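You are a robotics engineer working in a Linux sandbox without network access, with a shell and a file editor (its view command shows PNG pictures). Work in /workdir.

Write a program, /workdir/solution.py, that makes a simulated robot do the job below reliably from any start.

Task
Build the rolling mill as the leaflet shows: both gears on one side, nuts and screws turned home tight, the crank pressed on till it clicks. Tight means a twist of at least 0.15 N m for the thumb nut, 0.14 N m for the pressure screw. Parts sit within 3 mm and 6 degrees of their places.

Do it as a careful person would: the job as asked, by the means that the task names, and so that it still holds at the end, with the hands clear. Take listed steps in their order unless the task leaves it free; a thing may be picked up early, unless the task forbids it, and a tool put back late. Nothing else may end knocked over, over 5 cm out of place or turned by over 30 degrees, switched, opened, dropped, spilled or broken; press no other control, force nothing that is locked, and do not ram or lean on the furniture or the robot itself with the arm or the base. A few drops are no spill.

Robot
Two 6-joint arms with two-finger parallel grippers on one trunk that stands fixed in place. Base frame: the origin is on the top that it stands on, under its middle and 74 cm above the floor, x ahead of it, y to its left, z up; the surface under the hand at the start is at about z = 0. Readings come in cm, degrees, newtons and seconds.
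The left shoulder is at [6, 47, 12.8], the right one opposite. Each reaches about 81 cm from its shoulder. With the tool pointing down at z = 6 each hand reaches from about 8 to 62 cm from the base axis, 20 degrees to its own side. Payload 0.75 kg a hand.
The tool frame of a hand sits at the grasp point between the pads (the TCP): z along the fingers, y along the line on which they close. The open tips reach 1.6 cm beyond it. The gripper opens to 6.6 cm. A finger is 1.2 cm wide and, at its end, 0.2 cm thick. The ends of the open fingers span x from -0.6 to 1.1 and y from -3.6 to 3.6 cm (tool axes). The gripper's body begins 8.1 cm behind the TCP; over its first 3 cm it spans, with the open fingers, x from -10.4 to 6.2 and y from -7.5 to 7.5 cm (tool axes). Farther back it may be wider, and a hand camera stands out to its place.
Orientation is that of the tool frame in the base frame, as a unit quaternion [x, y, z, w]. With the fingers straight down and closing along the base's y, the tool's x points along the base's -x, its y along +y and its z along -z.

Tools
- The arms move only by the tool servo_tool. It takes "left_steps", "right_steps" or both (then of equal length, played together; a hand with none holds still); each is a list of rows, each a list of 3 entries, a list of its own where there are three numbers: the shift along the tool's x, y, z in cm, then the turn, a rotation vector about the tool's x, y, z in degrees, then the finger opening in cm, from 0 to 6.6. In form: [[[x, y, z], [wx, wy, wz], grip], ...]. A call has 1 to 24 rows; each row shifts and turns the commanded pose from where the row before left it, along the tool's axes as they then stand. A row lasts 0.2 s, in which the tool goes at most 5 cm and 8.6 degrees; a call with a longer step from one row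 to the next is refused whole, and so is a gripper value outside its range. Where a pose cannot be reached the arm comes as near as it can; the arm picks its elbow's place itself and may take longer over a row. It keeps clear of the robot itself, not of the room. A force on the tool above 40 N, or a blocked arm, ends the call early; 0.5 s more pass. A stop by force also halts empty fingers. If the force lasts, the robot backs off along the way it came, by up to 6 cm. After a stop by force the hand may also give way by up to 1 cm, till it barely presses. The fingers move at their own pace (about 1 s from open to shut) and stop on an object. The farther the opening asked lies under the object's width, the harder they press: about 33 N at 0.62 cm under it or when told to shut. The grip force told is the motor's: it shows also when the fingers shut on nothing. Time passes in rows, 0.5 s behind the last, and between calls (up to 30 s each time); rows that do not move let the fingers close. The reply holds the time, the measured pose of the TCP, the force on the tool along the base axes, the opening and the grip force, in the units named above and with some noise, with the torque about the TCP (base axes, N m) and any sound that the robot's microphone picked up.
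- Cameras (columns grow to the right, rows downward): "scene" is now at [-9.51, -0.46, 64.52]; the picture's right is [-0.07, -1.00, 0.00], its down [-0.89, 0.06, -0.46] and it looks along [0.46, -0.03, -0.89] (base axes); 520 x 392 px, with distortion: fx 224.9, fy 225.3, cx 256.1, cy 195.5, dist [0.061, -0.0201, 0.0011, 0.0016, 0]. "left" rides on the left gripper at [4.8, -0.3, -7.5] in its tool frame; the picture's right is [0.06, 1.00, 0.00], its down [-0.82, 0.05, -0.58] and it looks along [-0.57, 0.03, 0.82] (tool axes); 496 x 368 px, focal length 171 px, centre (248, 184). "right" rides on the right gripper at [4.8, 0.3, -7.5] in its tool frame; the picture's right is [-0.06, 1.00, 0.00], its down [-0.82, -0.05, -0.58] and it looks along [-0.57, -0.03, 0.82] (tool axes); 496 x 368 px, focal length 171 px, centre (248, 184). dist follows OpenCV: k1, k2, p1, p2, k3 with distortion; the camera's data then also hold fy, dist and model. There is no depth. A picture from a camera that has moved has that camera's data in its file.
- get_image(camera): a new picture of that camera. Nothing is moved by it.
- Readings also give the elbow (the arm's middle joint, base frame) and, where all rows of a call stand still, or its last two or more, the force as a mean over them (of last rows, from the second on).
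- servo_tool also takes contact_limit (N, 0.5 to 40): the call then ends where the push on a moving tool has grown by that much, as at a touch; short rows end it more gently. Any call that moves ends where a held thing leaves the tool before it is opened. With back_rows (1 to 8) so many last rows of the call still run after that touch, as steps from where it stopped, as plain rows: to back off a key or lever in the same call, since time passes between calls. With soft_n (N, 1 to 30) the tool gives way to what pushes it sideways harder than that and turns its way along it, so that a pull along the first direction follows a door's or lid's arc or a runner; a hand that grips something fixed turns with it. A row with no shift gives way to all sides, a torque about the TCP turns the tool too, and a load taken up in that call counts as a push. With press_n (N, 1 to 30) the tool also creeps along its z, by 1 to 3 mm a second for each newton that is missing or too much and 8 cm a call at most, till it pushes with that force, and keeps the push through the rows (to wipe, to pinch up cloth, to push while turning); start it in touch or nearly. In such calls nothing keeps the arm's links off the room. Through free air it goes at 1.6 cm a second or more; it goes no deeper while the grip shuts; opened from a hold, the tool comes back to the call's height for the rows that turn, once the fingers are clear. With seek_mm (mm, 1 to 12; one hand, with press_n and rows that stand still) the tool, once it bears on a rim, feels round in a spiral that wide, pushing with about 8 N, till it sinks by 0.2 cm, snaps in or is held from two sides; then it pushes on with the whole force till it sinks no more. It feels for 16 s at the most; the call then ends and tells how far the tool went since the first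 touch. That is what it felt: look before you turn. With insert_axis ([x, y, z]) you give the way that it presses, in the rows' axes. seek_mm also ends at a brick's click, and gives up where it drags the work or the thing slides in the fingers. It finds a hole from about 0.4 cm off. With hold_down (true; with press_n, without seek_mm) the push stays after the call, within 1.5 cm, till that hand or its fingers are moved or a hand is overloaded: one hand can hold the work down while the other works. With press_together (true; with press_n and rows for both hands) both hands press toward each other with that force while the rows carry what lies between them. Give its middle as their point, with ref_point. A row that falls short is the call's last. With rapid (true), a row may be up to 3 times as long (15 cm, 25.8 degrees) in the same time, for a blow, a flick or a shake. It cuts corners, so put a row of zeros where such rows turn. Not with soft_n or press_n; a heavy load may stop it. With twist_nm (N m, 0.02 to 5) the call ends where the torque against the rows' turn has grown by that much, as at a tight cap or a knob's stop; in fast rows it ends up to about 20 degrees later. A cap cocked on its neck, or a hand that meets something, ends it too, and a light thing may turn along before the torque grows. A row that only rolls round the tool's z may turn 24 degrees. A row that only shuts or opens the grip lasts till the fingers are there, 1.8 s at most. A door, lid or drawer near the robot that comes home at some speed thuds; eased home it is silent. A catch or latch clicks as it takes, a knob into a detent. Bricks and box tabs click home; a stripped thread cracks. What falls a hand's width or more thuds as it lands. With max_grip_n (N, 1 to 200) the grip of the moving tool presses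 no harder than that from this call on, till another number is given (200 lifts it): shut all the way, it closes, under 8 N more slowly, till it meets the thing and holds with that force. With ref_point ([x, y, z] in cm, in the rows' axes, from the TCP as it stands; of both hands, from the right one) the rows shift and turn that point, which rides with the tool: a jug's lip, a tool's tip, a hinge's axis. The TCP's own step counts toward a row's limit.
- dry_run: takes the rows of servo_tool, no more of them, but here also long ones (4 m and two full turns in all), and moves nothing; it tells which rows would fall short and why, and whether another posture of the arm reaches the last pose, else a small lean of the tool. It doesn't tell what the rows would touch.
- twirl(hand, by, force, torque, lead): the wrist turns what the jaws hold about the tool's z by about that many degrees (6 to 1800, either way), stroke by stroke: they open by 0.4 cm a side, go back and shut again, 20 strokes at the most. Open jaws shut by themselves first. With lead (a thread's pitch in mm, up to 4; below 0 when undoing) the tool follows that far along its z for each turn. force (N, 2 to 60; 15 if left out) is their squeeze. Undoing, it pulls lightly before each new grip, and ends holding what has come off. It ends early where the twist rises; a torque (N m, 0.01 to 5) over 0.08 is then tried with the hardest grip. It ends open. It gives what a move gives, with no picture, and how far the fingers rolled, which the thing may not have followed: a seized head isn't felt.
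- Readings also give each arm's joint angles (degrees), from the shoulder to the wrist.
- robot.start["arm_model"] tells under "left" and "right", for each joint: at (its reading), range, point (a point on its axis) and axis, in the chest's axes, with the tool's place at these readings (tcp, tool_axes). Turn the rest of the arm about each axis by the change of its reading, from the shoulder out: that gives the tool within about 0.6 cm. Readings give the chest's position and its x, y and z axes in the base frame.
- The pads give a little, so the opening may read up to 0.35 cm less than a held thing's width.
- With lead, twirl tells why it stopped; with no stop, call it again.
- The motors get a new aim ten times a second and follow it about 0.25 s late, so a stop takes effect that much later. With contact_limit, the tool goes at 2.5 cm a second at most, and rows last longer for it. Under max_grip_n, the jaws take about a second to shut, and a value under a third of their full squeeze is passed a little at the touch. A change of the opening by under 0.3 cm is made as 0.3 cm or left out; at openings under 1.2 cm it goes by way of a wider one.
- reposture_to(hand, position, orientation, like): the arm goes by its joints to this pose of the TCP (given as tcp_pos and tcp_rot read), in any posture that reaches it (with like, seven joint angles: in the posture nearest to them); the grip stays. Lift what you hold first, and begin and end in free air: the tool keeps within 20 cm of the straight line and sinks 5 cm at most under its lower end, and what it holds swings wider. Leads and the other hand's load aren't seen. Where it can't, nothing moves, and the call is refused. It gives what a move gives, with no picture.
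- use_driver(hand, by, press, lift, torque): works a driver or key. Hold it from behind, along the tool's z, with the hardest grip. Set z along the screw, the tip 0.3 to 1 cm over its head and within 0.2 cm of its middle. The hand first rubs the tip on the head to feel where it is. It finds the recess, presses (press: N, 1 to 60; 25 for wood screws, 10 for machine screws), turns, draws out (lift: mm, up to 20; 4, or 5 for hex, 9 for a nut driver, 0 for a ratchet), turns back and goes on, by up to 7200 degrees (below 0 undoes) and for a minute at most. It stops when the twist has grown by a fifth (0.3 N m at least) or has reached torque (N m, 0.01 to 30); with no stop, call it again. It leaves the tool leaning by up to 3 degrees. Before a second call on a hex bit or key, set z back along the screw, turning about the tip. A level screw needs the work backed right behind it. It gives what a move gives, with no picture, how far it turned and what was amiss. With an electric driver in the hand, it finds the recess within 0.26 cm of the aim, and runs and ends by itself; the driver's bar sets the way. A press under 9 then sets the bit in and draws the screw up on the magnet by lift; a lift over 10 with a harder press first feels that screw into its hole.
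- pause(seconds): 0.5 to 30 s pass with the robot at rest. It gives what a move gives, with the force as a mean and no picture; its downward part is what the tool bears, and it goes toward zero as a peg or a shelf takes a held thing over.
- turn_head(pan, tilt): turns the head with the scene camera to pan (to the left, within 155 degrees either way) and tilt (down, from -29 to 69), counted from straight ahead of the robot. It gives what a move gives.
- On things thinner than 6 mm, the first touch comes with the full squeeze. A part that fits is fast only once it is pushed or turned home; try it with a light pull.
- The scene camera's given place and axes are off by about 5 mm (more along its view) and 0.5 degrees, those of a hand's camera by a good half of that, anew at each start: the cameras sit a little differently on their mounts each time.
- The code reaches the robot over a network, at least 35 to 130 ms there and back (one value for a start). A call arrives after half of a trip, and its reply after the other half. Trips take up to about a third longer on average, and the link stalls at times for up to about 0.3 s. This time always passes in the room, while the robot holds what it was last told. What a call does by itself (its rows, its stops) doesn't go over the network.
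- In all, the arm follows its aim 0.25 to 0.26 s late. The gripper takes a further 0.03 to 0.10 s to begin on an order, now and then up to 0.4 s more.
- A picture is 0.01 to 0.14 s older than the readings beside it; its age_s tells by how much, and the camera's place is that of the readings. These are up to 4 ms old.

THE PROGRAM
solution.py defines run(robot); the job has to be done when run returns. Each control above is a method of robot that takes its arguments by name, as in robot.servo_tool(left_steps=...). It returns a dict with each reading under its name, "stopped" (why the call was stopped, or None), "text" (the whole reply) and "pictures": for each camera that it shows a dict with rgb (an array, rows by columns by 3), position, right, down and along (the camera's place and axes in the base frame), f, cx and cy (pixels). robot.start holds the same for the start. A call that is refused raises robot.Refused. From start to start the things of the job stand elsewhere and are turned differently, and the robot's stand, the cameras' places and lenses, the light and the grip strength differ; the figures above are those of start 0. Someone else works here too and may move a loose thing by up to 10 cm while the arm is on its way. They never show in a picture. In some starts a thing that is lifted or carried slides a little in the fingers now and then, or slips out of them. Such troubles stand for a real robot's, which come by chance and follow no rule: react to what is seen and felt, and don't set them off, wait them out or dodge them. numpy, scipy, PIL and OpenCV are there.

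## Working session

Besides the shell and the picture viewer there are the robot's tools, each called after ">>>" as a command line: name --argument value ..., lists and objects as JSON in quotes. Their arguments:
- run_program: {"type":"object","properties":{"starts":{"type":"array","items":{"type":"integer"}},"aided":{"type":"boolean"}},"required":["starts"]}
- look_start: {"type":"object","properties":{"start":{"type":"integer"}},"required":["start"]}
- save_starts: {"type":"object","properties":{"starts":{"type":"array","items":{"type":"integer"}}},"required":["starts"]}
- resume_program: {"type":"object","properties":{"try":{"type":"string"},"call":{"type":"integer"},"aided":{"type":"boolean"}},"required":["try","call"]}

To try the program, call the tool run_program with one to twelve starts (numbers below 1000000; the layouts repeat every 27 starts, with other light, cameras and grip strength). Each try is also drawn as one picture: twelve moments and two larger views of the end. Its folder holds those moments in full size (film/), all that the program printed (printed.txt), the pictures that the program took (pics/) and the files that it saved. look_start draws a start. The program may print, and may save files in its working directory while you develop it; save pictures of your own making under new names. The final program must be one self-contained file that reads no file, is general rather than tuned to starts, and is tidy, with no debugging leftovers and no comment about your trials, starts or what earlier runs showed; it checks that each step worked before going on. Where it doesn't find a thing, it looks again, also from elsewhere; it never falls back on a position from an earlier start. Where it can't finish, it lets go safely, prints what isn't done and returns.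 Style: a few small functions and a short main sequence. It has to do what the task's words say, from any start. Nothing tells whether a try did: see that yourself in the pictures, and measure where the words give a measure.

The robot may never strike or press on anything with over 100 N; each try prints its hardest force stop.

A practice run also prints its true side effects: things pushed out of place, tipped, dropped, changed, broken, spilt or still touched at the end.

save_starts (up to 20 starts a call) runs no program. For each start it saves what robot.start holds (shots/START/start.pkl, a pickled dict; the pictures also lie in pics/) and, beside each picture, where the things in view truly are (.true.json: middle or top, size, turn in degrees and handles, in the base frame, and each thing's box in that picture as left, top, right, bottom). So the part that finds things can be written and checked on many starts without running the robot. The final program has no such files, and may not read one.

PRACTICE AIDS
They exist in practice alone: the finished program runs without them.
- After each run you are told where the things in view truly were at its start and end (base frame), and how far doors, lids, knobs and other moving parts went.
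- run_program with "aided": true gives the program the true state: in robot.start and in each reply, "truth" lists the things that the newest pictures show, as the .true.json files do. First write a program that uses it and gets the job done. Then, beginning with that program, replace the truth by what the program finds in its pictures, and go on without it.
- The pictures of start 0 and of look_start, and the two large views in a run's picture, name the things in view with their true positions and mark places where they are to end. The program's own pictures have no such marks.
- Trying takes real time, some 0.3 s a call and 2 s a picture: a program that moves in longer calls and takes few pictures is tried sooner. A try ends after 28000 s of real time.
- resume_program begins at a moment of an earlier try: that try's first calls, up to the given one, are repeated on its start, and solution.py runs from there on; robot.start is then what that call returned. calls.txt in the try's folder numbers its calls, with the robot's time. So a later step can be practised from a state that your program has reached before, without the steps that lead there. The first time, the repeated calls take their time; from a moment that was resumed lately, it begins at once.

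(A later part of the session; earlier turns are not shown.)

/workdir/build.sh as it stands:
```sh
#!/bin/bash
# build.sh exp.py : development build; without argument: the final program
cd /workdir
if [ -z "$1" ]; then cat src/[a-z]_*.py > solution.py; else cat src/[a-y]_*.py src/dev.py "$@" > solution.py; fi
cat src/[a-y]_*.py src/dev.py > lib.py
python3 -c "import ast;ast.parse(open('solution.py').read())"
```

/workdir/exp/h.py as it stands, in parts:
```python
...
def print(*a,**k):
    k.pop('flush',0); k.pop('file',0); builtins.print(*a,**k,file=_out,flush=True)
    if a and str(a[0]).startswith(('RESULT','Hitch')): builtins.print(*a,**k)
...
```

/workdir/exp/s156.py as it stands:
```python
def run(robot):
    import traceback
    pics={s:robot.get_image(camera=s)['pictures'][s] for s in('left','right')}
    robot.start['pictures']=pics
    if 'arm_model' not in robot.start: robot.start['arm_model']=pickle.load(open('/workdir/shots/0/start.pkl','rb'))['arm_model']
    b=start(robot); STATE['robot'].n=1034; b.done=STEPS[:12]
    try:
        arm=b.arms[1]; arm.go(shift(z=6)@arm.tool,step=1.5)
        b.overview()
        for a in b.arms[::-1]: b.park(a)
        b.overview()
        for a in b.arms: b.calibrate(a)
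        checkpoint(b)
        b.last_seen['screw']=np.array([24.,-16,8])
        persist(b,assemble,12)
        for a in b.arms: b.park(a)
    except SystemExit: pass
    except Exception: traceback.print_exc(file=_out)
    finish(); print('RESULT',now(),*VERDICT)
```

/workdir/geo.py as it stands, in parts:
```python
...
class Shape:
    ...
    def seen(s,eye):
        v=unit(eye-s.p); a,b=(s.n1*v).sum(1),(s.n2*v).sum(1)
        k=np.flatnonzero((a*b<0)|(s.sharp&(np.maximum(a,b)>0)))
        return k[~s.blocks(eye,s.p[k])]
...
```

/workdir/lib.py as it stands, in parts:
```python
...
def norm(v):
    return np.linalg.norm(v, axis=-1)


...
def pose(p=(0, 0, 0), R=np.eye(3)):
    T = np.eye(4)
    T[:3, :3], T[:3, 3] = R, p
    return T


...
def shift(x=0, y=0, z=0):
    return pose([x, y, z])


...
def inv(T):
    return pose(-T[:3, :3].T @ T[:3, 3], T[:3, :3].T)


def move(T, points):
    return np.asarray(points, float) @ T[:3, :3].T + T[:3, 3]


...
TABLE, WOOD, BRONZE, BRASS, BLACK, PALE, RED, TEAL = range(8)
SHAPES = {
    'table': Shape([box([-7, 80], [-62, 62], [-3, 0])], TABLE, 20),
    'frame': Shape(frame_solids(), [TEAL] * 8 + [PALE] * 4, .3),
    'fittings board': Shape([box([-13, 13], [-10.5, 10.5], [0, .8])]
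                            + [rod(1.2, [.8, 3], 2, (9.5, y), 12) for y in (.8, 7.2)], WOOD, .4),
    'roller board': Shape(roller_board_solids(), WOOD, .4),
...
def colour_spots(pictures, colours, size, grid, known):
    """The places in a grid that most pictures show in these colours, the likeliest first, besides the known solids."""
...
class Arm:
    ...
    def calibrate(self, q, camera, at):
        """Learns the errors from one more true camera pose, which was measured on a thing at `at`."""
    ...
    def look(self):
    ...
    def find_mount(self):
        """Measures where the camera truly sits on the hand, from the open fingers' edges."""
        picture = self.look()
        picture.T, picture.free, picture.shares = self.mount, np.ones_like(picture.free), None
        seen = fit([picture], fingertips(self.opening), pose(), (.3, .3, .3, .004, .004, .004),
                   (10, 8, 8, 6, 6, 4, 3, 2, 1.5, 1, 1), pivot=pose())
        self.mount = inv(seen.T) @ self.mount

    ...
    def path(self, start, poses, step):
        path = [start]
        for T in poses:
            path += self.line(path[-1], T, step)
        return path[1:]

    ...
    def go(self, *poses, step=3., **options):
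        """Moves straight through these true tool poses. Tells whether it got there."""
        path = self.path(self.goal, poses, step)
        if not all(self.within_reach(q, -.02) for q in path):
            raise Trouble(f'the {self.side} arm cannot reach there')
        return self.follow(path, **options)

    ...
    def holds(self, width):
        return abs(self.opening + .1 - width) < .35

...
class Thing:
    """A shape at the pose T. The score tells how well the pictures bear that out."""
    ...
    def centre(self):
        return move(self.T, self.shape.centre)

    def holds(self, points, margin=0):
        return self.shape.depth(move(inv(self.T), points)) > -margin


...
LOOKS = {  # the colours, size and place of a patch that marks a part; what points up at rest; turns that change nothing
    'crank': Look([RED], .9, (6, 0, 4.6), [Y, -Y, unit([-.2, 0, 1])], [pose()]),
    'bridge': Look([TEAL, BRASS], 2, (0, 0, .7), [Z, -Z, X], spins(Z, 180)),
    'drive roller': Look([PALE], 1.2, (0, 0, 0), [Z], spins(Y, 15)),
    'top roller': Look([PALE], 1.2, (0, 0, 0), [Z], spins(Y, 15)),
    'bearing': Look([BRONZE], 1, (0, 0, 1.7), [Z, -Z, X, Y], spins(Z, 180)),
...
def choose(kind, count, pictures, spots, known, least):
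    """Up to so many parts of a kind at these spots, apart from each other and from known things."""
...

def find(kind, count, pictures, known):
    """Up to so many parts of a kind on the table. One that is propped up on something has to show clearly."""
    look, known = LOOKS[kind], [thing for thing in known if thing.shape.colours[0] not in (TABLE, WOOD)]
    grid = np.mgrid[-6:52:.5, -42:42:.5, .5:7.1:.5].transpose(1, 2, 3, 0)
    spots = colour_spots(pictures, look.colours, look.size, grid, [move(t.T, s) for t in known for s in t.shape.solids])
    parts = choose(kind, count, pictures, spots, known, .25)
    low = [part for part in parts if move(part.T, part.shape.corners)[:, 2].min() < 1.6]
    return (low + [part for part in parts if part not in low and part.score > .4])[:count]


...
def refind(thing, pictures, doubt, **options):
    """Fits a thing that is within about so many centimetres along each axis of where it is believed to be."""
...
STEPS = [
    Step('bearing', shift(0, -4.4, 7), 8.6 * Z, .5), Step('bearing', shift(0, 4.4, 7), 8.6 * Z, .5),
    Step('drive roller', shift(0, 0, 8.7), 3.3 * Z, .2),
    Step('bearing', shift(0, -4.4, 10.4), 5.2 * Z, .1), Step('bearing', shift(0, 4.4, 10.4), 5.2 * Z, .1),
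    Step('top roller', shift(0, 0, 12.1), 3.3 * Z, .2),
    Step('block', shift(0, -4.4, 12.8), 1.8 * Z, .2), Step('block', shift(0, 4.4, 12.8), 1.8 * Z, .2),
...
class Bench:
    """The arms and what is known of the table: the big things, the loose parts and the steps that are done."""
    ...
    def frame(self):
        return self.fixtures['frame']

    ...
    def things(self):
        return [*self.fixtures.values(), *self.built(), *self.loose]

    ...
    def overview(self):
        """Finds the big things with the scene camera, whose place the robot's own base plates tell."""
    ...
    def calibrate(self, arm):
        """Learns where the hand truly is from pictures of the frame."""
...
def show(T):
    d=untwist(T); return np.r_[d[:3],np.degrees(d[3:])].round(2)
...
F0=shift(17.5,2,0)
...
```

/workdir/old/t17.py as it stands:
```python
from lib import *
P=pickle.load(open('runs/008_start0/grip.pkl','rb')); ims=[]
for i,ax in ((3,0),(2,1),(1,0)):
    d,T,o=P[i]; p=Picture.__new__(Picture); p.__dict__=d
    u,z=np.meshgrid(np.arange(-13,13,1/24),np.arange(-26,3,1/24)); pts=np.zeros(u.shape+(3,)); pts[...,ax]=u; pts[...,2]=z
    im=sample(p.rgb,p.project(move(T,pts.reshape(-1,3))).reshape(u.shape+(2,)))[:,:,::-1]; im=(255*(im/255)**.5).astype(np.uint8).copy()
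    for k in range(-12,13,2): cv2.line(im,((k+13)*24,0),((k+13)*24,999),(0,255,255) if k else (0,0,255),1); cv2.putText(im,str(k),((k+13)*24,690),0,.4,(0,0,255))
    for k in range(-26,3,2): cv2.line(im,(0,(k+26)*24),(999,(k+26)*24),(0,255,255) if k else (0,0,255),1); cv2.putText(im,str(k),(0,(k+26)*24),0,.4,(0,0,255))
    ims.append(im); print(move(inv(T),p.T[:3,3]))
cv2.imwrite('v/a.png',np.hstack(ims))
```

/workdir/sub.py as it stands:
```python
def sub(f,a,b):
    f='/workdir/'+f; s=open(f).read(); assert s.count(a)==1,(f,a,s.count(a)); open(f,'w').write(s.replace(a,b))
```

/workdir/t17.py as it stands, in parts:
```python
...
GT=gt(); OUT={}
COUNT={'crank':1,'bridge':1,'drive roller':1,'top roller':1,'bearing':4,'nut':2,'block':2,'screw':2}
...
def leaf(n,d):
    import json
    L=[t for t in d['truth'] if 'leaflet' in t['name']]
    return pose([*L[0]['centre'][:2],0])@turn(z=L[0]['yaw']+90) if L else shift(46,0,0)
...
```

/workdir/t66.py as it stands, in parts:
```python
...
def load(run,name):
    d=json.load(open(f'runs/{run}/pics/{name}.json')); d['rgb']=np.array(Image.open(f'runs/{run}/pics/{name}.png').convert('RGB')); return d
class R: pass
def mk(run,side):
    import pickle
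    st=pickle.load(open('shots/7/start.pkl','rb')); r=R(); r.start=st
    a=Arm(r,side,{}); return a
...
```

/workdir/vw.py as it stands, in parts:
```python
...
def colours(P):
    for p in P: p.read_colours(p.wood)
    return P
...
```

```bash
cd /workdir && cat runs/066_start156/log.txt
```

```text
Traceback (most recent call last):
  File "solution.py", line 1864, in run
    arm=b.arms[1]; arm.go(shift(z=6)@arm.tool,step=1.5)
                   ~~~~~~^^^^^^^^^^^^^^^^^^^^^^^^^^^^^^
  File "solution.py", line 1805, in go_
    r=_go(a,*p,**k)
  File "solution.py", line 649, in go
    raise Trouble(f'the {self.side} arm cannot reach there')
<run_path>.Trouble: the right arm cannot reach there
RESULT [1034 t0 cpu1]
```

```bash
cd /workdir && python3 - <<'E'
s=open('exp/s156.py').read()
s=s.replace("        arm=b.arms[1]; arm.go(shift(z=6)@arm.tool,step=1.5)\n","        print(*[show(a.tool) for a in b.arms])\n")
open('exp/s156.py','w').write(s)
E
./build.sh exp/h.py exp/s156.py
```

```text
(no output)
```

>>> resume_program --try "064_start156" --call 1033 --aided true

```text
start 156: the program ran to its end; ended at 2194 s after 198 calls; force stops 0; side effects: none; picture: runs/067_start156/film.png
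truly, at the start (base frame, cm): bronze bearing middle [1.8, -19.9, 2.5], turned 110.0 degrees; bronze bearing middle [3.3, -25.4, 2.5], turned 149.0 degrees; bronze bearing middle [4.9, -33.7, 2.5], turned 57.0 degrees; bronze bearing middle [11.3, -10.4, 1.3], turned -89.0 degrees; pressure block middle [9.0, -23.5, 1.9], turned 104.0 degrees; pressure block middle [13.6, -31.6, 1.9], turned -158.0 degrees; drive roller middle [4.5, 20.0, 2.9], turned -72.0 degrees; top roller middle [10.9, 21.2, 2.9], turned -74.0 degrees; mill bridge middle [20.7, 27.0, 1.7], turned 78.0 degrees; thumb nut middle [18.9, -16.7, 1.5], turned 133.0 degrees; pressure screw middle [23.8, -16.3, 3.8], turned 92.0 degrees; thumb nut middle [17.9, -21.7, 1.5], turned 92.0 degrees; pressure screw middle [24.1, -22.7, 3.8], turned 92.0 degrees; mill crank middle [21.8, -29.9, 2.0], turned 2.0 degrees; fittings board middle [14.6, -23.9, 1.5], turned -88.0 degrees; roller board middle [13.0, 20.6, 1.6], turned -88.0 degrees
truly, at the end (base frame, cm): bronze bearing middle [17.5, -2.4, 8.7], turned 89.0 degrees; bronze bearing middle [17.5, -2.4, 12.2], turned -90.0 degrees; pressure block middle [17.5, -2.4, 14.0], turned 90.0 degrees; drive roller middle [17.5, 1.8, 8.6], turned -93.0 degrees; top roller middle [17.5, 2.7, 12.0], turned -93.0 degrees; mill bridge middle [17.5, 1.9, 16.5], turned 90.0 degrees; thumb nut middle [14.9, 6.4, 17.7], turned -170.0 degrees; pressure screw middle [17.5, 6.3, 18.1], turned 104.0 degrees; thumb nut middle [20.1, -2.4, 17.7], turned 67.0 degrees; pressure screw middle [17.5, -2.5, 18.1], turned 73.0 degrees; mill crank middle [21.7, -30.0, 2.0], turned 2.0 degrees; fittings board middle [14.5, -24.0, 1.5], turned -88.0 degrees; roller board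 middle [13.0, 20.6, 1.6], turned -88.0 degrees; mill frame middle [17.5, 2.0, 8.9], turned -90.0 degrees; rolling mill leaflet middle [47.8, 1.9, 13.3], turned -93.0 degrees
RESULT [1230 t2194 cpu47] sc
```

```bash
cd /workdir && cut -c1-220 runs/067_start156/log.txt | head -70
```

```text
[  27.19   32.37   24.44  -64.1  -168.16   -3.6 ] [ 26.81   3.3   11.26   0.89 177.51  -5.33]
overview [1035 t0 cpu12] frame [17.51  2.12 -0.47] 0.44 fittings board [ 14.51 -23.67   1.59] 0.72 roller board [12.95 20.69  2.22] 0.71 leaflet [48.41  2.   -3.3 ] 0.27
overview [1038 t1871 cpu13] frame [17.51  2.12 -0.47] 0.44 fittings board [ 14.51 -23.67   1.59] 0.72 roller board [12.95 20.69  2.22] 0.71 leaflet [48.41  2.   -3.3 ] 0.27
calibrated [1051 t1888 cpu15] left 4 [ 0.9  0.4 -0.2 -3.2 -1.3 -0.3] [-0.2   0.89  0.08]
calibrated [1068 t1916 cpu17] right 4 [-1.6 -0.1 -0.1  3.6 -2.5 -2.2] [-1.22 -0.4   0.1 ]
== checkpoint 12 [1068 t1916 cpu17]
survey [1095 t1958 cpu28] cra[ 21.6 -30.    1.8]0.53 scr[ 24.1 -15.5   5.1]0.59
  examined [1102 t1983 cpu30] right screw [ 24.18 -15.48   5.14] up [ 0.1  -0.38  0.92] 0.62 3
  pick [1102 t1983 cpu31] right screw lean 7>30 cost 1.6 to [17.55  6.52 15.7 ]
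   closed [1109 t1995 cpu31] 2.86 lean 7 off [-0.05  0.02 -0.04]
   load [1112 t1997 cpu31] moved [-0.11 -0.04 -0.07 -0.74  0.59 -0.05] est [ 23.99 -15.74   9.08] tilt 24.7 TRUE [24.1, -15.6, 9.1] 24 93.0
   picked [1112 t1997 cpu31] 2.86 vs plan [-0.15 -0.04 -0.03 -0.74  0.91 -0.05]
   way [1112 t1997 cpu32] [ 25. -15.  12.] [ 25. -15.  30.] [18.  6. 30.] [18.  6. 26.]
   load [1117 t2006 cpu32] moved [ 0.01  0.08 -0.01  0.67  0.01  0.04] est [17.8   6.36 21.5 ] tilt 0.6 TRUE [17.8, 6.4, 21.7] 2 104.0
   sight [1117 t2006 cpu33] top [-0.03  0.19 -0.02 -0.1   0.05 -0.73]
   aimed [1123 t2017 cpu33] [ 0.02 -0.03 -0.03]
     push [1124 t2018 cpu33] [ 0.   -0.    2.25] [ 0.04 -0.02  2.31] [1.6, 8.3, 2.3]
     push [1125 t2019 cpu33] [ 0.  -0.   1.6] [0.08 0.11 2.15] [1.4, 7.6, 5.2]
     push [1126 t2020 cpu33] [-0.  -0.   3.3] [ 0.   -0.06  3.67] [-1.3, -6.0, -4.7]
   load [1128 t2021 cpu33] moved [ 0.02  0.01 -0.01  0.1  -0.05  0.06] est [17.55  6.4  21.75] tilt 0.3 TRUE [17.6, 6.4, 21.9] 1 105.0
   sight [1128 t2021 cpu34] top [-0.08  0.21 -0.19 -0.   -0.   -1.5 ] FRAME MOVED [17.42  2.21 -0.19 -0.   -0.   -1.5 ]
   aimed [1131 t2027 cpu34] [ 0.04  0.01 -0.06]
     push [1132 t2028 cpu34] [ 0.   -0.    2.25] [0.06 0.08 2.31] [1.6, 4.6, 1.5]
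     push [1133 t2029 cpu34] [0.  0.  1.6] [0.09 0.2  2.31] [1.2, 5.0, 8.0]
     push [1134 t2030 cpu34] [0.  0.  3.3] [ 0.06 -0.03  3.4 ] [-1.1, -7.2, -4.6]
   load [1136 t2030 cpu34] moved [ 0.04 -0.01 -0.01 -0.08 -0.31 -0.01] est [17.64  6.65 20.9 ] tilt 0.2 TRUE [17.6, 6.6, 21.1] 1 104.0
   sight [1136 t2030 cpu35] top [ 0.01  0.09 -0.24  0.07 -0.06 -0.67]
   aimed [1139 t2037 cpu35] [-0.02  0.    0.08]
     push [1140 t2038 cpu35] [0.03 0.11 2.25] [-0.01  0.1   2.32] [1.9, 8.5, 3.8]
     push [1141 t2039 cpu35] [0.03 0.11 1.6 ] [0.01 0.15 2.33] [0.3, 5.4, 6.3]
     push [1142 t2040 cpu35] [0.03 0.11 3.3 ] [-0.02  0.01  3.63] [-1.8, -5.7, -3.5]
   load [1144 t2040 cpu35] moved [-0.   -0.   -0.01 -0.03  0.13 -0.  ] est [17.51  6.25 21.37] tilt 0.2 TRUE [17.5, 6.2, 21.6] 1 104.0
   sight [1144 t2040 cpu36] top [-0.08  0.14 -0.2  -0.02  0.03 -1.31]
   aimed [1156 t2062 cpu36] [0.09 0.02 0.19]
     push [1157 t2063 cpu36] [-0.03 -0.11  2.25] [ 0.04 -0.15  2.26] [1.9, 7.8, 1.5]
     push [1158 t2064 cpu36] [-0.03 -0.11  1.6 ] [-0.04 -0.09  1.66] [1.2, 5.2, 1.1]
     push [1159 t2065 cpu36] [-0.03 -0.11  0.6 ] [-0.04 -0.11  0.53] [1.2, 6.5, 3.5]
   let go [1159 t2065 cpu36] [-0.04  4.29 15.53  0.02 -0.08 75.04] [1.2, 6.5, 3.5]
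   seat [1171 t2083 cpu40] screw 3 h0.69 c0.66 ([17.5, 6.3, 18.6], 104.0, 0)
   JUDGE 0.61 True 
   aimed [1180 t2100 cpu41] [ 0.07  0.   -0.01]
   seat [1181 t2101 cpu41] screw 1 h0.71 c0.74 ([17.5, 6.3, 18.6], 104.0, 0)
   aimed [1186 t2113 cpu42] [-0.05 -0.01  0.03]
   seat [1187 t2114 cpu42] screw 1 h0.56 c0.69 ([17.5, 6.3, 18.5], 134.0, 0)
   seat [1192 t2127 cpu43] screw 1 h0.42 c0.71 ([17.5, 6.3, 18.4], 165.0, 0)
   aimed [1199 t2143 cpu44] [ 0.05 -0.02  0.01]
   seat [1200 t2144 cpu44] screw 1 h0.31 c0.70 ([17.5, 6.3, 18.3], -164.0, 0)
   aimed [1211 t2168 cpu45] [-0.   -0.04  0.03]
   seat [1212 t2169 cpu45] screw 1 h0.21 c0.72 ([17.5, 6.3, 18.1], -133.0, 0)
   ! [1213 t2172 cpu45] servo_tool stopped in row 10 (left hand): the torque grew by the amount asked; the commanded pose is now the measured one stopped in row 10 (left hand): the torque grew by the amount asked; the co
   aimed [1220 t2182 cpu46] [-0.05  0.03  0.09]
   seat [1221 t2183 cpu47] screw 1 h0.12 c0.68 ([17.5, 6.3, 18.1], 112.0, 0)
   snug [1226 t2187 cpu47] 0.41 32.8
   let go [1226 t2187 cpu47] None [0.5, -4.6, 1.5]
   TRUE [17.5, 6.3, 18.1] off 0.14 frame ([17.5, 2.0, 8.9], -90.0, 0)
== checkpoint 13 [1229 t2190 cpu47]
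RESULT [1230 t2194 cpu47] sc
```

```bash
cd /workdir && cat > t85.py <<'E'
import glob,json,os,numpy as np,cv2
r='runs/064_start156'
P=sorted(glob.glob(r+'/pics/*.png'),key=lambda s:int(os.path.basename(s).split('_')[0]))
ims=[]
for k,f in enumerate(P):
    if 'scene' in f and 1100<int(os.path.basename(f).split('_')[0])<2000:
        for g in P[k-4:k]:
            d=json.load(open(g[:-4]+'.json')); c=cv2.resize(cv2.rotate(cv2.imread(g),cv2.ROTATE_180),(330,245),interpolation=cv2.INTER_AREA)
            cv2.putText(c,os.path.basename(g)[:-4]+str(np.round(d['position'])),(3,14),0,.45,(0,255,255),1); ims.append(c)
cv2.imwrite('v/s156b.png',np.vstack([np.hstack(ims[i:i+4]) for i in range(0,min(len(ims),20),4)]))
E
python3 t85.py
```

```text
(no output)
```

View /workdir/v/s156b.png

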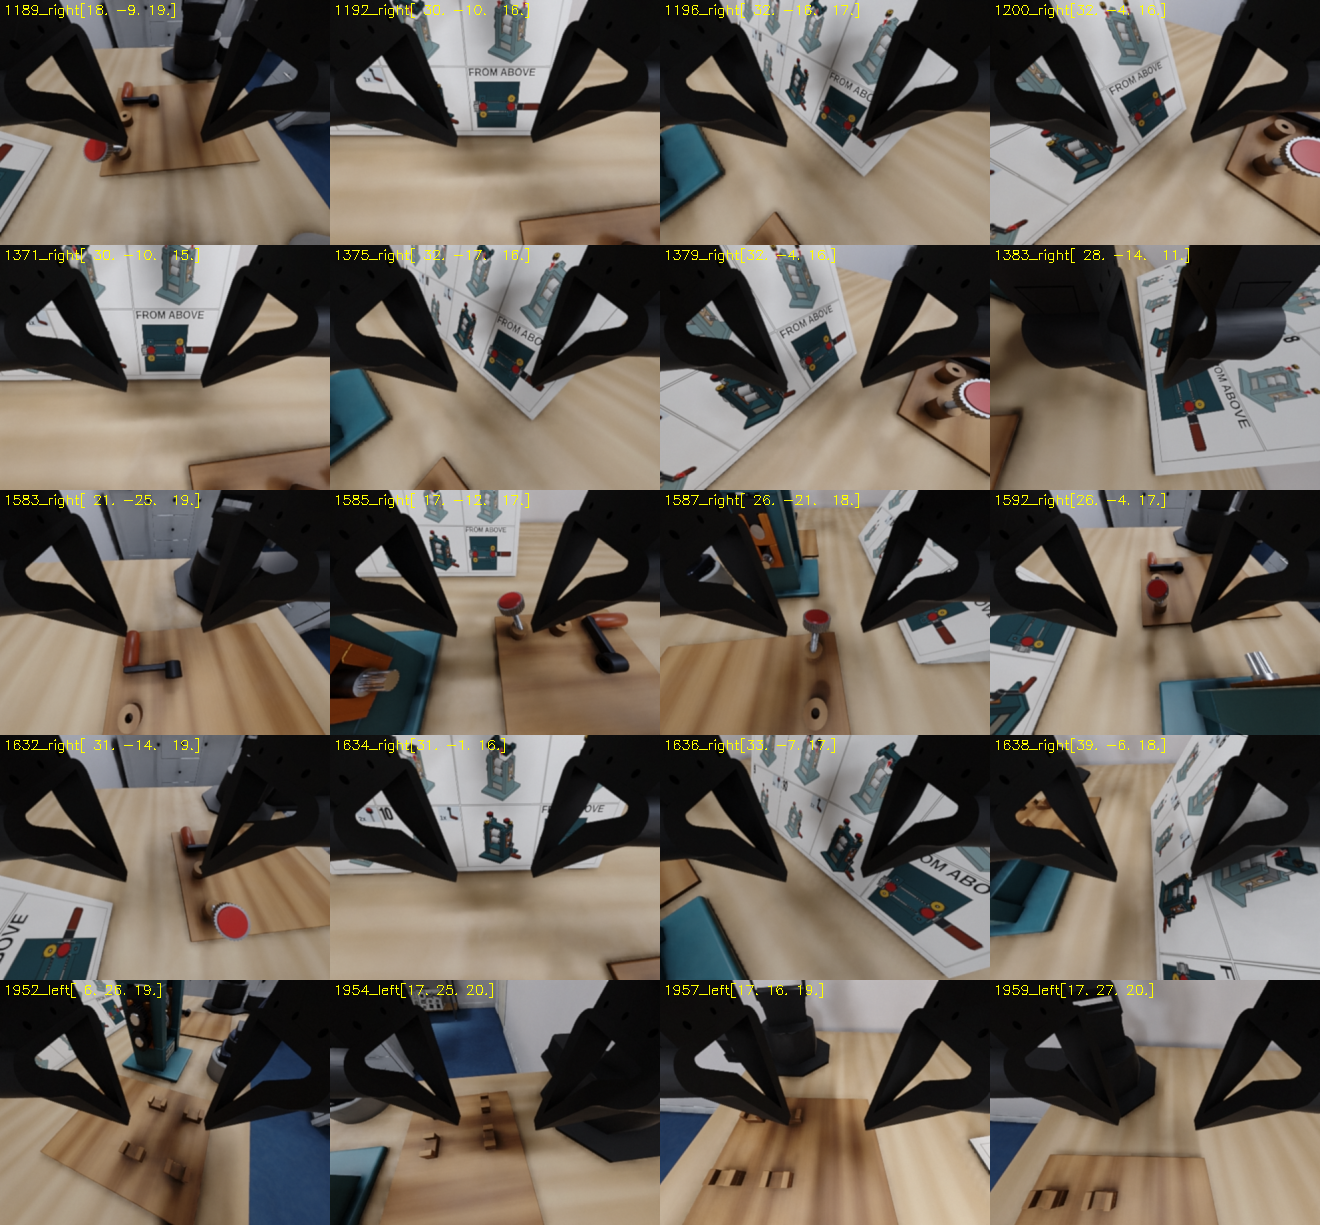

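```bash
cd /workdir && grep -ln "find(" t*.py | tr '\n' ' '; echo; f=$(grep -l "find(" t*.py | sort -V | tail -2); for x in $f; do echo "--- $x"; cat $x; done; cat data.py | head -40; ls runs/*/log.pkl | wc -l; ls runs/*/log.pkl | tail -40 | tr '\n' ' '
```

```text
t17.py t66.py 
--- t17.py
from data import *
import sys
GT=gt(); OUT={}
COUNT={'crank':1,'bridge':1,'drive roller':1,'top roller':1,'bearing':4,'nut':2,'block':2,'screw':2}
def diff(k,A,B):
    al=LOOKS[k].alike; sh=SHAPES[k]
    return norm(move(A,sh.centre)-move(B,sh.centre)),min(np.degrees(norm(untwist(inv(A)@B@S)[3:])) for S in (al if len(al)<3 else spins(Y if 'roller' in k else Z,2)))
def leaf(n,d):
    import json
    L=[t for t in d['truth'] if 'leaflet' in t['name']]
    return pose([*L[0]['centre'][:2],0])@turn(z=L[0]['yaw']+90) if L else shift(46,0,0)
if __name__=='__main__':
  for n in eval(sys.argv[1]):
    d=load(n,full=False); t0=time.time(); o=[]
    lf=leaf(n,d)
    known=[Thing('frame',F0),Thing('robot',pose()),Thing('leaflet',lf)]
    for k,c in COUNT.items():
        side='left' if k in('bridge','drive roller','top roller') else 'right'; s=1 if side=='left' else -1
        grid=np.mgrid[-6:48:.5,min(0,42*s):max(0,42*s):.5,.5:7.1:.5].transpose(1,2,3,0)
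        f=find(k,c,d[side],known,grid); known+=f[:c]; r=[]
        for i,th in enumerate(f[:c+1]):
            e,a=min(diff(k,th.T,T) for kk,T,m,t in GT[n] if kk==k)
            r.append(f'({th.score:.2f})' if i>=c else f'{th.score:.2f}'+(f'!{e:.1f}/{a:.0f}' if e>.25 or a>6 else ''))
        o.append(k[:2]+' '+' '.join(r)+(' MISSING' if len(f)<c else ''))
    OUT[n]=[(t.kind,t.T,t.score) for t in known[3:]]
    print(n,' | '.join(o),round(time.time()-t0),flush=True)
    pickle.dump(OUT[n],open(f'v/found{n}.pkl','wb'))
--- t66.py
import sys, json
from lib import *
from PIL import Image
def load(run,name):
    d=json.load(open(f'runs/{run}/pics/{name}.json')); d['rgb']=np.array(Image.open(f'runs/{run}/pics/{name}.png').convert('RGB')); return d
class R: pass
def mk(run,side):
    import pickle
    st=pickle.load(open('shots/7/start.pkl','rb')); r=R(); r.start=st
    a=Arm(r,side,{}); return a
def look(a,run,name):
    a.robot.get_image=lambda camera:{'pictures':{camera:load(run,name)}}
    return a.look()
if __name__=='__main__':
    run='053_start115'; a=mk(run,'left')
    a.robot.get_image=lambda camera:{'pictures':{camera:load(run,'004_left')}}
    a.find_mount(); print(a.wood, show(inv(a.told_mount)@a.mount))
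    b=Bench.__new__(Bench); b.fixtures={'frame':Thing('frame',F0)}; b.done=STEPS[:6]
    import os
    names=sorted((f[:-4] for f in os.listdir(f'runs/{run}/pics') if f.endswith('left.png')),key=lambda s:int(s.split('_')[0]))
    print(names[:10])
    for nm in names[2:8]:
        p=look(a,run,nm); seen=refind(b.frame,[p],[3/(1+len(a.sightings))]*3); print(nm,seen.match)
        if seen.match>.45: a.calibrate(p.q,F0@inv(seen.T)@p.T,b.frame.centre)
    ims=[]
    for group in (['580_left','582_left','584_left'],['588_left','590_left','592_left']):
        S=[sight(b,a,STEPS[5],look(a,run,n)) for n in group]
        print(seat(b,STEPS[5],S))
        for p,_ in S:
            T=F0@STEPS[5].place
            print('  ',contrast([p],SHAPES['top roller'],T),fit([p],SHAPES['top roller'],T,STILL,others=[b.frame]+b.built()[:-1])[1:])
            ims.append(draw(p,[('top roller',T)],crop=True,scale=4))
            sh=np.zeros(p.rgb.shape,np.uint8); pal=np.array([[120,180,220],[40,90,150],[0,140,255],[0,255,255],[0,0,0],[255,255,255],[0,0,255],[160,160,0]])
            q=Picture.__new__(Picture); q.__dict__.update(p.__dict__); q.rgb=np.uint8(np.einsum('kij,kc->ijc',p.shares,pal))[:,:,::-1]
            ims.append(draw(q,[('top roller',T)],crop=True,scale=4,gamma=1))
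    tile(ims,'v/a.png',6,260,330)
from lib import *
import glob
CAL={**pickle.load(open('/workdir/v/cal0.pkl','rb')),**pickle.load(open('/workdir/v/cal1.pkl','rb'))}; ERR=pickle.load(open('/workdir/v/err.pkl','rb'))
def load(n,tags=('survey','scene'),full=True):
    f=glob.glob(f'/workdir/runs/01[345]_start{n}/survey.pkl')[0]
    (L,R),x=load_arms(f,None); A={'left':L,'right':R}; P=[]
    for k,a in A.items(): a.errors=ERR[n,k] if full else CAL[n,k]['errors']
    for e in x['log']:
        a=A[e['side']]
        p=Picture(dict(right=X,down=Y,along=Z,position=[0,0,0],rgb=e['rgb'],f=e['f'][0],cx=e['c'][0]+.5,cy=e['c'][1]+.5))
        p.q=e['q']; p.side=e['side']; p.tag=e['tag']; p.T=a.camera_at(p.q,a.errors); p.tool=a.tool_at(p.q,a.errors)
        cov=p.silhouette(fingers(e['opening']),p.T@inv(a.mount)); cov[310:]=1
        p.free=cv2.erode(1-cov,np.ones((5,5),np.uint8),borderValue=0); P.append(p)
    S=Picture(x['start']['pictures']['scene']); S.wood=S.wood_tone(); S.side=S.tag='scene'
    W={k:np.median([p.wood_tone() for p in P if p.side==k and p.tag=='mount'],0) for k in A}
    for p in P: p.wood=W[p.side]
    for p in P+[S]:
        if p.tag in tags:
            p.read_colours(p.wood)
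    truth={}
    for tl in [x['start']['truth']]+[e['truth'] for e in x['log']]:
        for t in tl: truth.setdefault((t['name'],tuple(np.round(np.array(t['centre'])/1.5))),t)
    T=[]
    for t in truth.values():
        if not any(u['name']==t['name'] and norm(np.subtract(u['centre'],t['centre']))<1 for u in T): T.append(t)
    return dict(S=S,L=L,R=R,P=P,truth=T,start=x['start'],right=[p for p in P if p.side=='right' and p.tag=='survey'],left=[p for p in P if p.side=='left' and p.tag=='survey'])
KIND={'bronze bearing':'bearing','pressure block':'block','drive roller':'drive roller','top roller':'top roller','mill bridge':'bridge','thumb nut':'nut','pressure screw':'screw','mill crank':'crank','mill frame':'frame'}

def views(P,c,k=5):
    P=[p for p in P if p.sees(c+box(*[[-1.3,1.3]]*3)).all()]
    return sorted(P,key=lambda p:norm(p.T[:3,3]-c))[:k]

def gt(): return {**pickle.load(open('/workdir/v/gt0.pkl','rb')),**pickle.load(open('/workdir/v/gt1.pkl','rb'))}
89
runs/046_start16/log.pkl runs/046_start19/log.pkl runs/046_start20/log.pkl runs/046_start21/log.pkl runs/046_start23/log.pkl runs/046_start24/log.pkl runs/046_start9/log.pkl runs/047_start12/log.pkl runs/048_start10/log.pkl runs/048_start14/log.pkl runs/048_start18/log.pkl runs/048_start22/log.pkl runs/048_start25/log.pkl runs/048_start26/log.pkl runs/048_start30/log.pkl runs/048_start34/log.pkl runs/049_start25/log.pkl runs/050_start25/log.pkl runs/051_start54/log.pkl runs/051_start55/log.pkl runs/051_start56/log.pkl runs/051_start58/log.pkl runs/051_start65/log.pkl runs/051_start67/log.pkl runs/051_start69/log.pkl runs/051_start71/log.pkl runs/054_start113/log.pkl runs/054_start115/log.pkl runs/054_start116/log.pkl runs/054_start117/log.pkl runs/054_start118/log.pkl runs/054_start119/log.pkl runs/054_start120/log.pkl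 runs/054_start121/log.pkl runs/059_start148/log.pkl runs/060_start148/log.pkl runs/061_start148/log.pkl runs/062_start148/log.pkl runs/066_start156/log.pkl runs/067_start156/log.pkl 
```

```bash
cd /workdir && cat > ed.py <<'E'
from sub import sub
sub('src/e_find.py','''def find(kind, count, pictures, known):
    """Up to so many parts of a kind on the table. One that is propped up on something has to show clearly."""
''','''def is_credible(part, known):
    """A part that is propped up on something has to show clearly, and so has one at the leaflet's pale edge."""
    corners = move(part.T, part.shape.corners)
    at_leaflet = any(thing.holds(corners, 1).any() for thing in known if thing.kind == 'leaflet')
    return part.score > (.4 if at_leaflet or corners[:, 2].min() > 1.6 else .25)


def find(kind, count, pictures, known):
    """Up to so many parts of a kind on the table."""
''')
sub('src/e_find.py','''    parts = choose(kind, count, pictures, spots, known, .25)
    low = [part for part in parts if move(part.T, part.shape.corners)[:, 2].min() < 1.6]
    return (low + [part for part in parts if part not in low and part.score > .4])[:count]
''','''    return [part for part in choose(kind, count, pictures, spots, known, .25) if is_credible(part, known)][:count]
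''')
E
python3 ed.py && ./build.sh && cat > t86.py <<'E'
# offline replay of the surveys of an unaided run
import lib,os,sys
from t66 import *
run='064_start156'
names=sorted((f[:-4] for f in os.listdir(f'runs/{run}/pics') if f.endswith('.png')),key=lambda s:int(s.split('_')[0]))
num=lambda s:int(s.split('_')[0])
b=Bench.__new__(Bench); b.fixtures={k:Thing(k,pose()) for k in('table','robot')}; b.done=STEPS[:12]; b.loose=[]
class Rb:
    def get_image(s,camera): return {'pictures':{'scene':load(run,s.name)}}
b.robot=Rb(); b.robot.name='003_scene'; b.overview(); print({k:show(t.T)[[0,1,5]] for k,t in b.fixtures.items()})
a=mk(run,'right'); R=[n for n in names if n.endswith('right')]
a.robot.get_image=lambda camera:{'pictures':{camera:load(run,R[1])}}
a.find_mount()
for nm in R[2:8]:
    p=look(a,run,nm); seen=refind(b.frame,[p],[3/(1+len(a.sightings))]*3); print(nm,round(seen.match,2),end='; ')
    if seen.match>.45: a.calibrate(p.q,b.frame.T@inv(seen.T)@p.T,b.frame.centre)
print()
b.loose=[Thing('crank',shift(21.8,-29.9,0))][:0]
for lo,hi in((960,990),(1096,1123),(1158,1189),(1213,1229),(1261,1279),(1281,1300),(1340,1369),(1400,1438),(1555,1592),(1605,1632)):
    P=[look(a,run,n) for n in R if lo<=num(n)<=hi]
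    known=[t for t in b.things() if t.shape.colours[0] not in(TABLE,WOOD)]
    cr=find('crank',1,P,known); known+=cr
    L=LOOKS['screw']; grid=np.mgrid[-6:52:.5,-42:42:.5,.5:7.1:.5].transpose(1,2,3,0)
    spots=colour_spots(P,L.colours,L.size,grid,[move(t.T,s) for t in known for s in t.shape.solids])
    print(lo,len(P),[(t.centre.round(1).tolist(),round(t.score,2),bool(is_credible(t,known))) for t in choose('screw',1,P,spots,known,.2)],flush=True)
E
time python3 t86.py
```

```text
{'table': array([0., 0., 0.]), 'robot': array([0., 0., 0.]), 'frame': array([17.54,  2.13,  0.02]), 'fittings board': array([ 14.51, -23.71,   2.08]), 'roller board': array([12.91, 20.58,  1.96]), 'leaflet': array([48.36,  1.91, -3.12])}
026_right 0.7; 029_right 0.76; 031_right 0.79; 034_right 0.73; 036_right 0.77; 039_right 0.66; 
960 13 [([24.3, -15.3, 5.2], np.float64(0.59), True), ([24.1, -22.7, 3.7], np.float64(0.47), True)]
1096 9 [([24.5, -15.5, 5.2], np.float64(0.62), True)]
1158 11 [([24.4, -15.4, 5.1], np.float64(0.6), True)]
1213 8 [([24.2, -15.5, 5.3], np.float64(0.65), True)]
1261 9 [([24.3, -15.4, 5.3], np.float64(0.64), True), ([7.7, -18.9, 7.3], np.float64(0.23), False)]
1281 10 [([24.3, -15.4, 5.5], np.float64(0.63), True), ([4.9, -34.9, 5.7], np.float64(0.3), False), ([38.3, -7.6, 1.9], np.float64(0.28), False)]
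1340 10 [([24.3, -15.4, 5.2], np.float64(0.59), True), ([35.7, -10.2, 3.2], np.float64(0.29), False), ([38.0, -10.6, 1.4], np.float64(0.27), False)]
1400 10 [([24.2, -15.4, 5.3], np.float64(0.64), True)]
1555 16 [([24.3, -15.4, 5.3], np.float64(0.64), True)]
1605 11 [([24.2, -15.4, 5.3], np.float64(0.6), True)]
real	2m3.454s
user	2m8.991s
sys	0m0.504s
```

```bash
cd /workdir && cat > t87.py <<'E'
from data import *
import sys, lib
from t17 import diff, leaf, COUNT, GT
_cred=lib.is_credible
def spy(part,known):
    r=_cred(part,known); old=move(part.T,part.shape.corners)[:,2].min()<1.6
    if r!=old: print('   differs',part.kind,part.centre.round(1),round(part.score,2),'new',r,flush=True)
    return r
lib.is_credible=spy
for n in eval(sys.argv[1]):
    d=load(n,full=False); t0=time.time(); o=[]; P=d['left']+d['right']
    known=[Thing('frame',F0),Thing('robot',pose()),Thing('leaflet',leaf(n,d))]
    for k,c in COUNT.items():
        if k=='drive roller': continue
        c+=k=='top roller'
        f=lib.find(k,c,P,known); known+=f; r=[]
        for th in f:
            e=min(norm(th.centre-move(T,SHAPES[k].centre)) for kk,T,m,t in GT[n] if kk==k or 'roller' in k and 'roller' in kk)
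            r.append(f'{th.score:.2f}'+(f'!{e:.1f}' if e>.5 else ''))
        o.append(k[:2]+' '+' '.join(r)+(' MISSING' if len(f)<c else ''))
    print(n,' | '.join(o),round(time.time()-t0),flush=True)
E
export OMP_NUM_THREADS=1 OPENBLAS_NUM_THREADS=1; (timeout 540 python3 t87.py "range(0,27,2)" > v/r0.txt 2>&1 &) ; timeout 540 python3 t87.py "range(1,27,2)" > v/r1.txt 2>&1; sleep 25; cat v/r0.txt v/r1.txt
```

```text
   differs bearing [  4.6 -17.4   4.3] 0.46 new True
0 cr 0.65 | br 0.61 | to 0.46 0.44 | be 0.60 0.59 0.59 0.58 | nu 0.79 0.78 | bl 0.64 0.60 | sc 0.49 0.44 49
2 cr 0.62 | br 0.71 | to 0.50 0.39 | be 0.64 0.60 0.59 0.58 | nu 0.75 0.60 | bl 0.60 0.60 | sc 0.52 0.43 45
   differs crank [ 27.5 -17.7   4.1] 0.28 new False
   differs screw [ 31.7 -13.    1.4] 0.31 new False
4 cr 0.66 | br 0.69 | to 0.53 0.47 | be 0.67 0.65 0.64 0.59 | nu 0.78 0.42 | bl 0.65 0.58 | sc 0.58 0.52 50
6 cr 0.65 | br 0.73 | to 0.49 0.37 | be 0.59 0.58 0.56 0.55 | nu 0.70 0.69 | bl 0.57 0.54 | sc 0.50 0.43 44
8 cr 0.60 | br 0.73 | to 0.49 0.49 | be 0.63 0.58 0.58 0.56 | nu 0.79 0.78 | bl 0.57 0.50 | sc 0.57 0.42 51
10 cr 0.64 | br 0.62 | to 0.47 0.42 | be 0.60 0.59 0.58 0.58 | nu 0.78 0.75 | bl 0.62 0.60 | sc 0.60 0.57 55
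12 cr 0.54 | br 0.67 | to 0.50 0.30!2.0 | be 0.53 0.48 0.47 0.47 | nu 0.75 0.58 | bl 0.49 0.47 | sc 0.50 0.48 57
14 cr 0.66 | br 0.75 | to 0.49 0.44 | be 0.62 0.60 0.59 0.57 | nu 0.79 0.76 | bl 0.62 0.51 | sc 0.66 0.43 39
16 cr 0.65 | br 0.69 | to 0.48 0.43 | be 0.65 0.61 0.60 0.59 | nu 0.79 0.70 | bl 0.62 0.56 | sc 0.58 0.55 46
18 cr 0.66 | br 0.71 | to 0.45 0.45 | be 0.63 0.62 0.59 0.58 | nu 0.76 0.54 | bl 0.65 0.60 | sc 0.66 0.58 49
20 cr 0.59 | br 0.71 | to 0.48 0.45 | be 0.66 0.59 0.57 0.44 | nu 0.75 0.68 | bl 0.59 0.58 | sc 0.55 0.47 50
1 cr 0.67 | br 0.71 | to 0.49 0.47 | be 0.62 0.61 0.58 0.57 | nu 0.80 0.78 | bl 0.64 0.51 | sc 0.60 0.52 55
   differs screw [ 40.6 -13.7   2. ] 0.27 new False
3 cr 0.53 | br 0.65 | to 0.48 0.44 | be 0.52 0.52 0.50 0.47 | nu 0.66 0.60 | bl 0.46 0.45 | sc 0.48 0.38 62
5 cr 0.61 | br 0.69 | to 0.51 0.37 | be 0.62 0.58 0.54 0.51 | nu 0.69 0.65 | bl 0.59 0.29 | sc 0.51 0.40 60
   differs screw [ 34.3 -11.    2.2] 0.31 new False
7 cr 0.61 | br 0.70 | to 0.45 0.41 | be 0.64 0.58 0.57 0.55 | nu 0.76 0.76 | bl 0.59 0.57 | sc 0.58 0.47 50
9 cr 0.60 | br 0.68 | to 0.45 0.35 | be 0.58 0.58 0.58 0.55 | nu 0.72 0.66 | bl 0.54 0.54 | sc 0.59 0.59 56
11 cr 0.67 | br 0.68 | to 0.58 0.49 | be 0.65 0.64 0.64 0.58 | nu 0.80 0.78 | bl 0.66 0.61 | sc 0.61 0.61 48
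13 cr 0.59 | br 0.70 | to 0.55 0.51 | be 0.60 0.57 0.48 0.46 | nu 0.74 0.61 | bl 0.47 0.36 | sc 0.51 0.51 51
   differs screw [36.8 -8.9  3.3] 0.34 new False
15 cr 0.63 | br 0.71 | to 0.52 0.47 | be 0.64 0.63 0.63 0.56 | nu 0.79 0.64 | bl 0.63 0.60 | sc 0.54 0.49 43
   differs screw [ 40.  -24.6   1.4] 0.3 new False
17 cr 0.58 | br 0.70 | to 0.51 0.42!1.4 | be 0.64 0.59 0.54 0.54 | nu 0.76 0.71 | bl 0.56 0.33 | sc 0.52 0.47 46
   differs screw [ 35.7 -11.3   1.9] 0.26 new False
19 cr 0.61 | br 0.66 | to 0.53 0.51 | be 0.63 0.62 0.62 0.62 | nu 0.67 0.53 | bl 0.61 0.55 | sc 0.51 0.51 47
```

```bash
cd /workdir && pkill -f t87.py; ./build.sh && md5sum solution.py && diff old/solution_1a83bb.py solution.py; awk 'length>120' solution.py | wc -l; cp solution.py old/solution_$(md5sum solution.py | cut -c1-6).py; rm -rf old/src_068; cp -r src old/src_068; df -h /workdir | tail -1
```

```text
95702adb8ed46cb2db164a5ca76e4579  solution.py
780a781,787
> def is_credible(part, known):
>     """A part that is propped up on something has to show clearly, and so has one at the leaflet's pale edge."""
>     corners = move(part.T, part.shape.corners)
>     at_leaflet = any(thing.holds(corners, 1).any() for thing in known if thing.kind == 'leaflet')
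>     return part.score > (.4 if at_leaflet or corners[:, 2].min() > 1.6 else .25)
> 
> 
786,787c793
<     parts = choose(kind, count, pictures, spots, known, .25)
<     return [part for part in parts if move(part.T, part.shape.corners)[:, 2].min() < 1.6][:count]
---
>     return [part for part in choose(kind, count, pictures, spots, known, .25) if is_credible(part, known)][:count]
0
/dev/vda        252G   12G   70G  15% /
```

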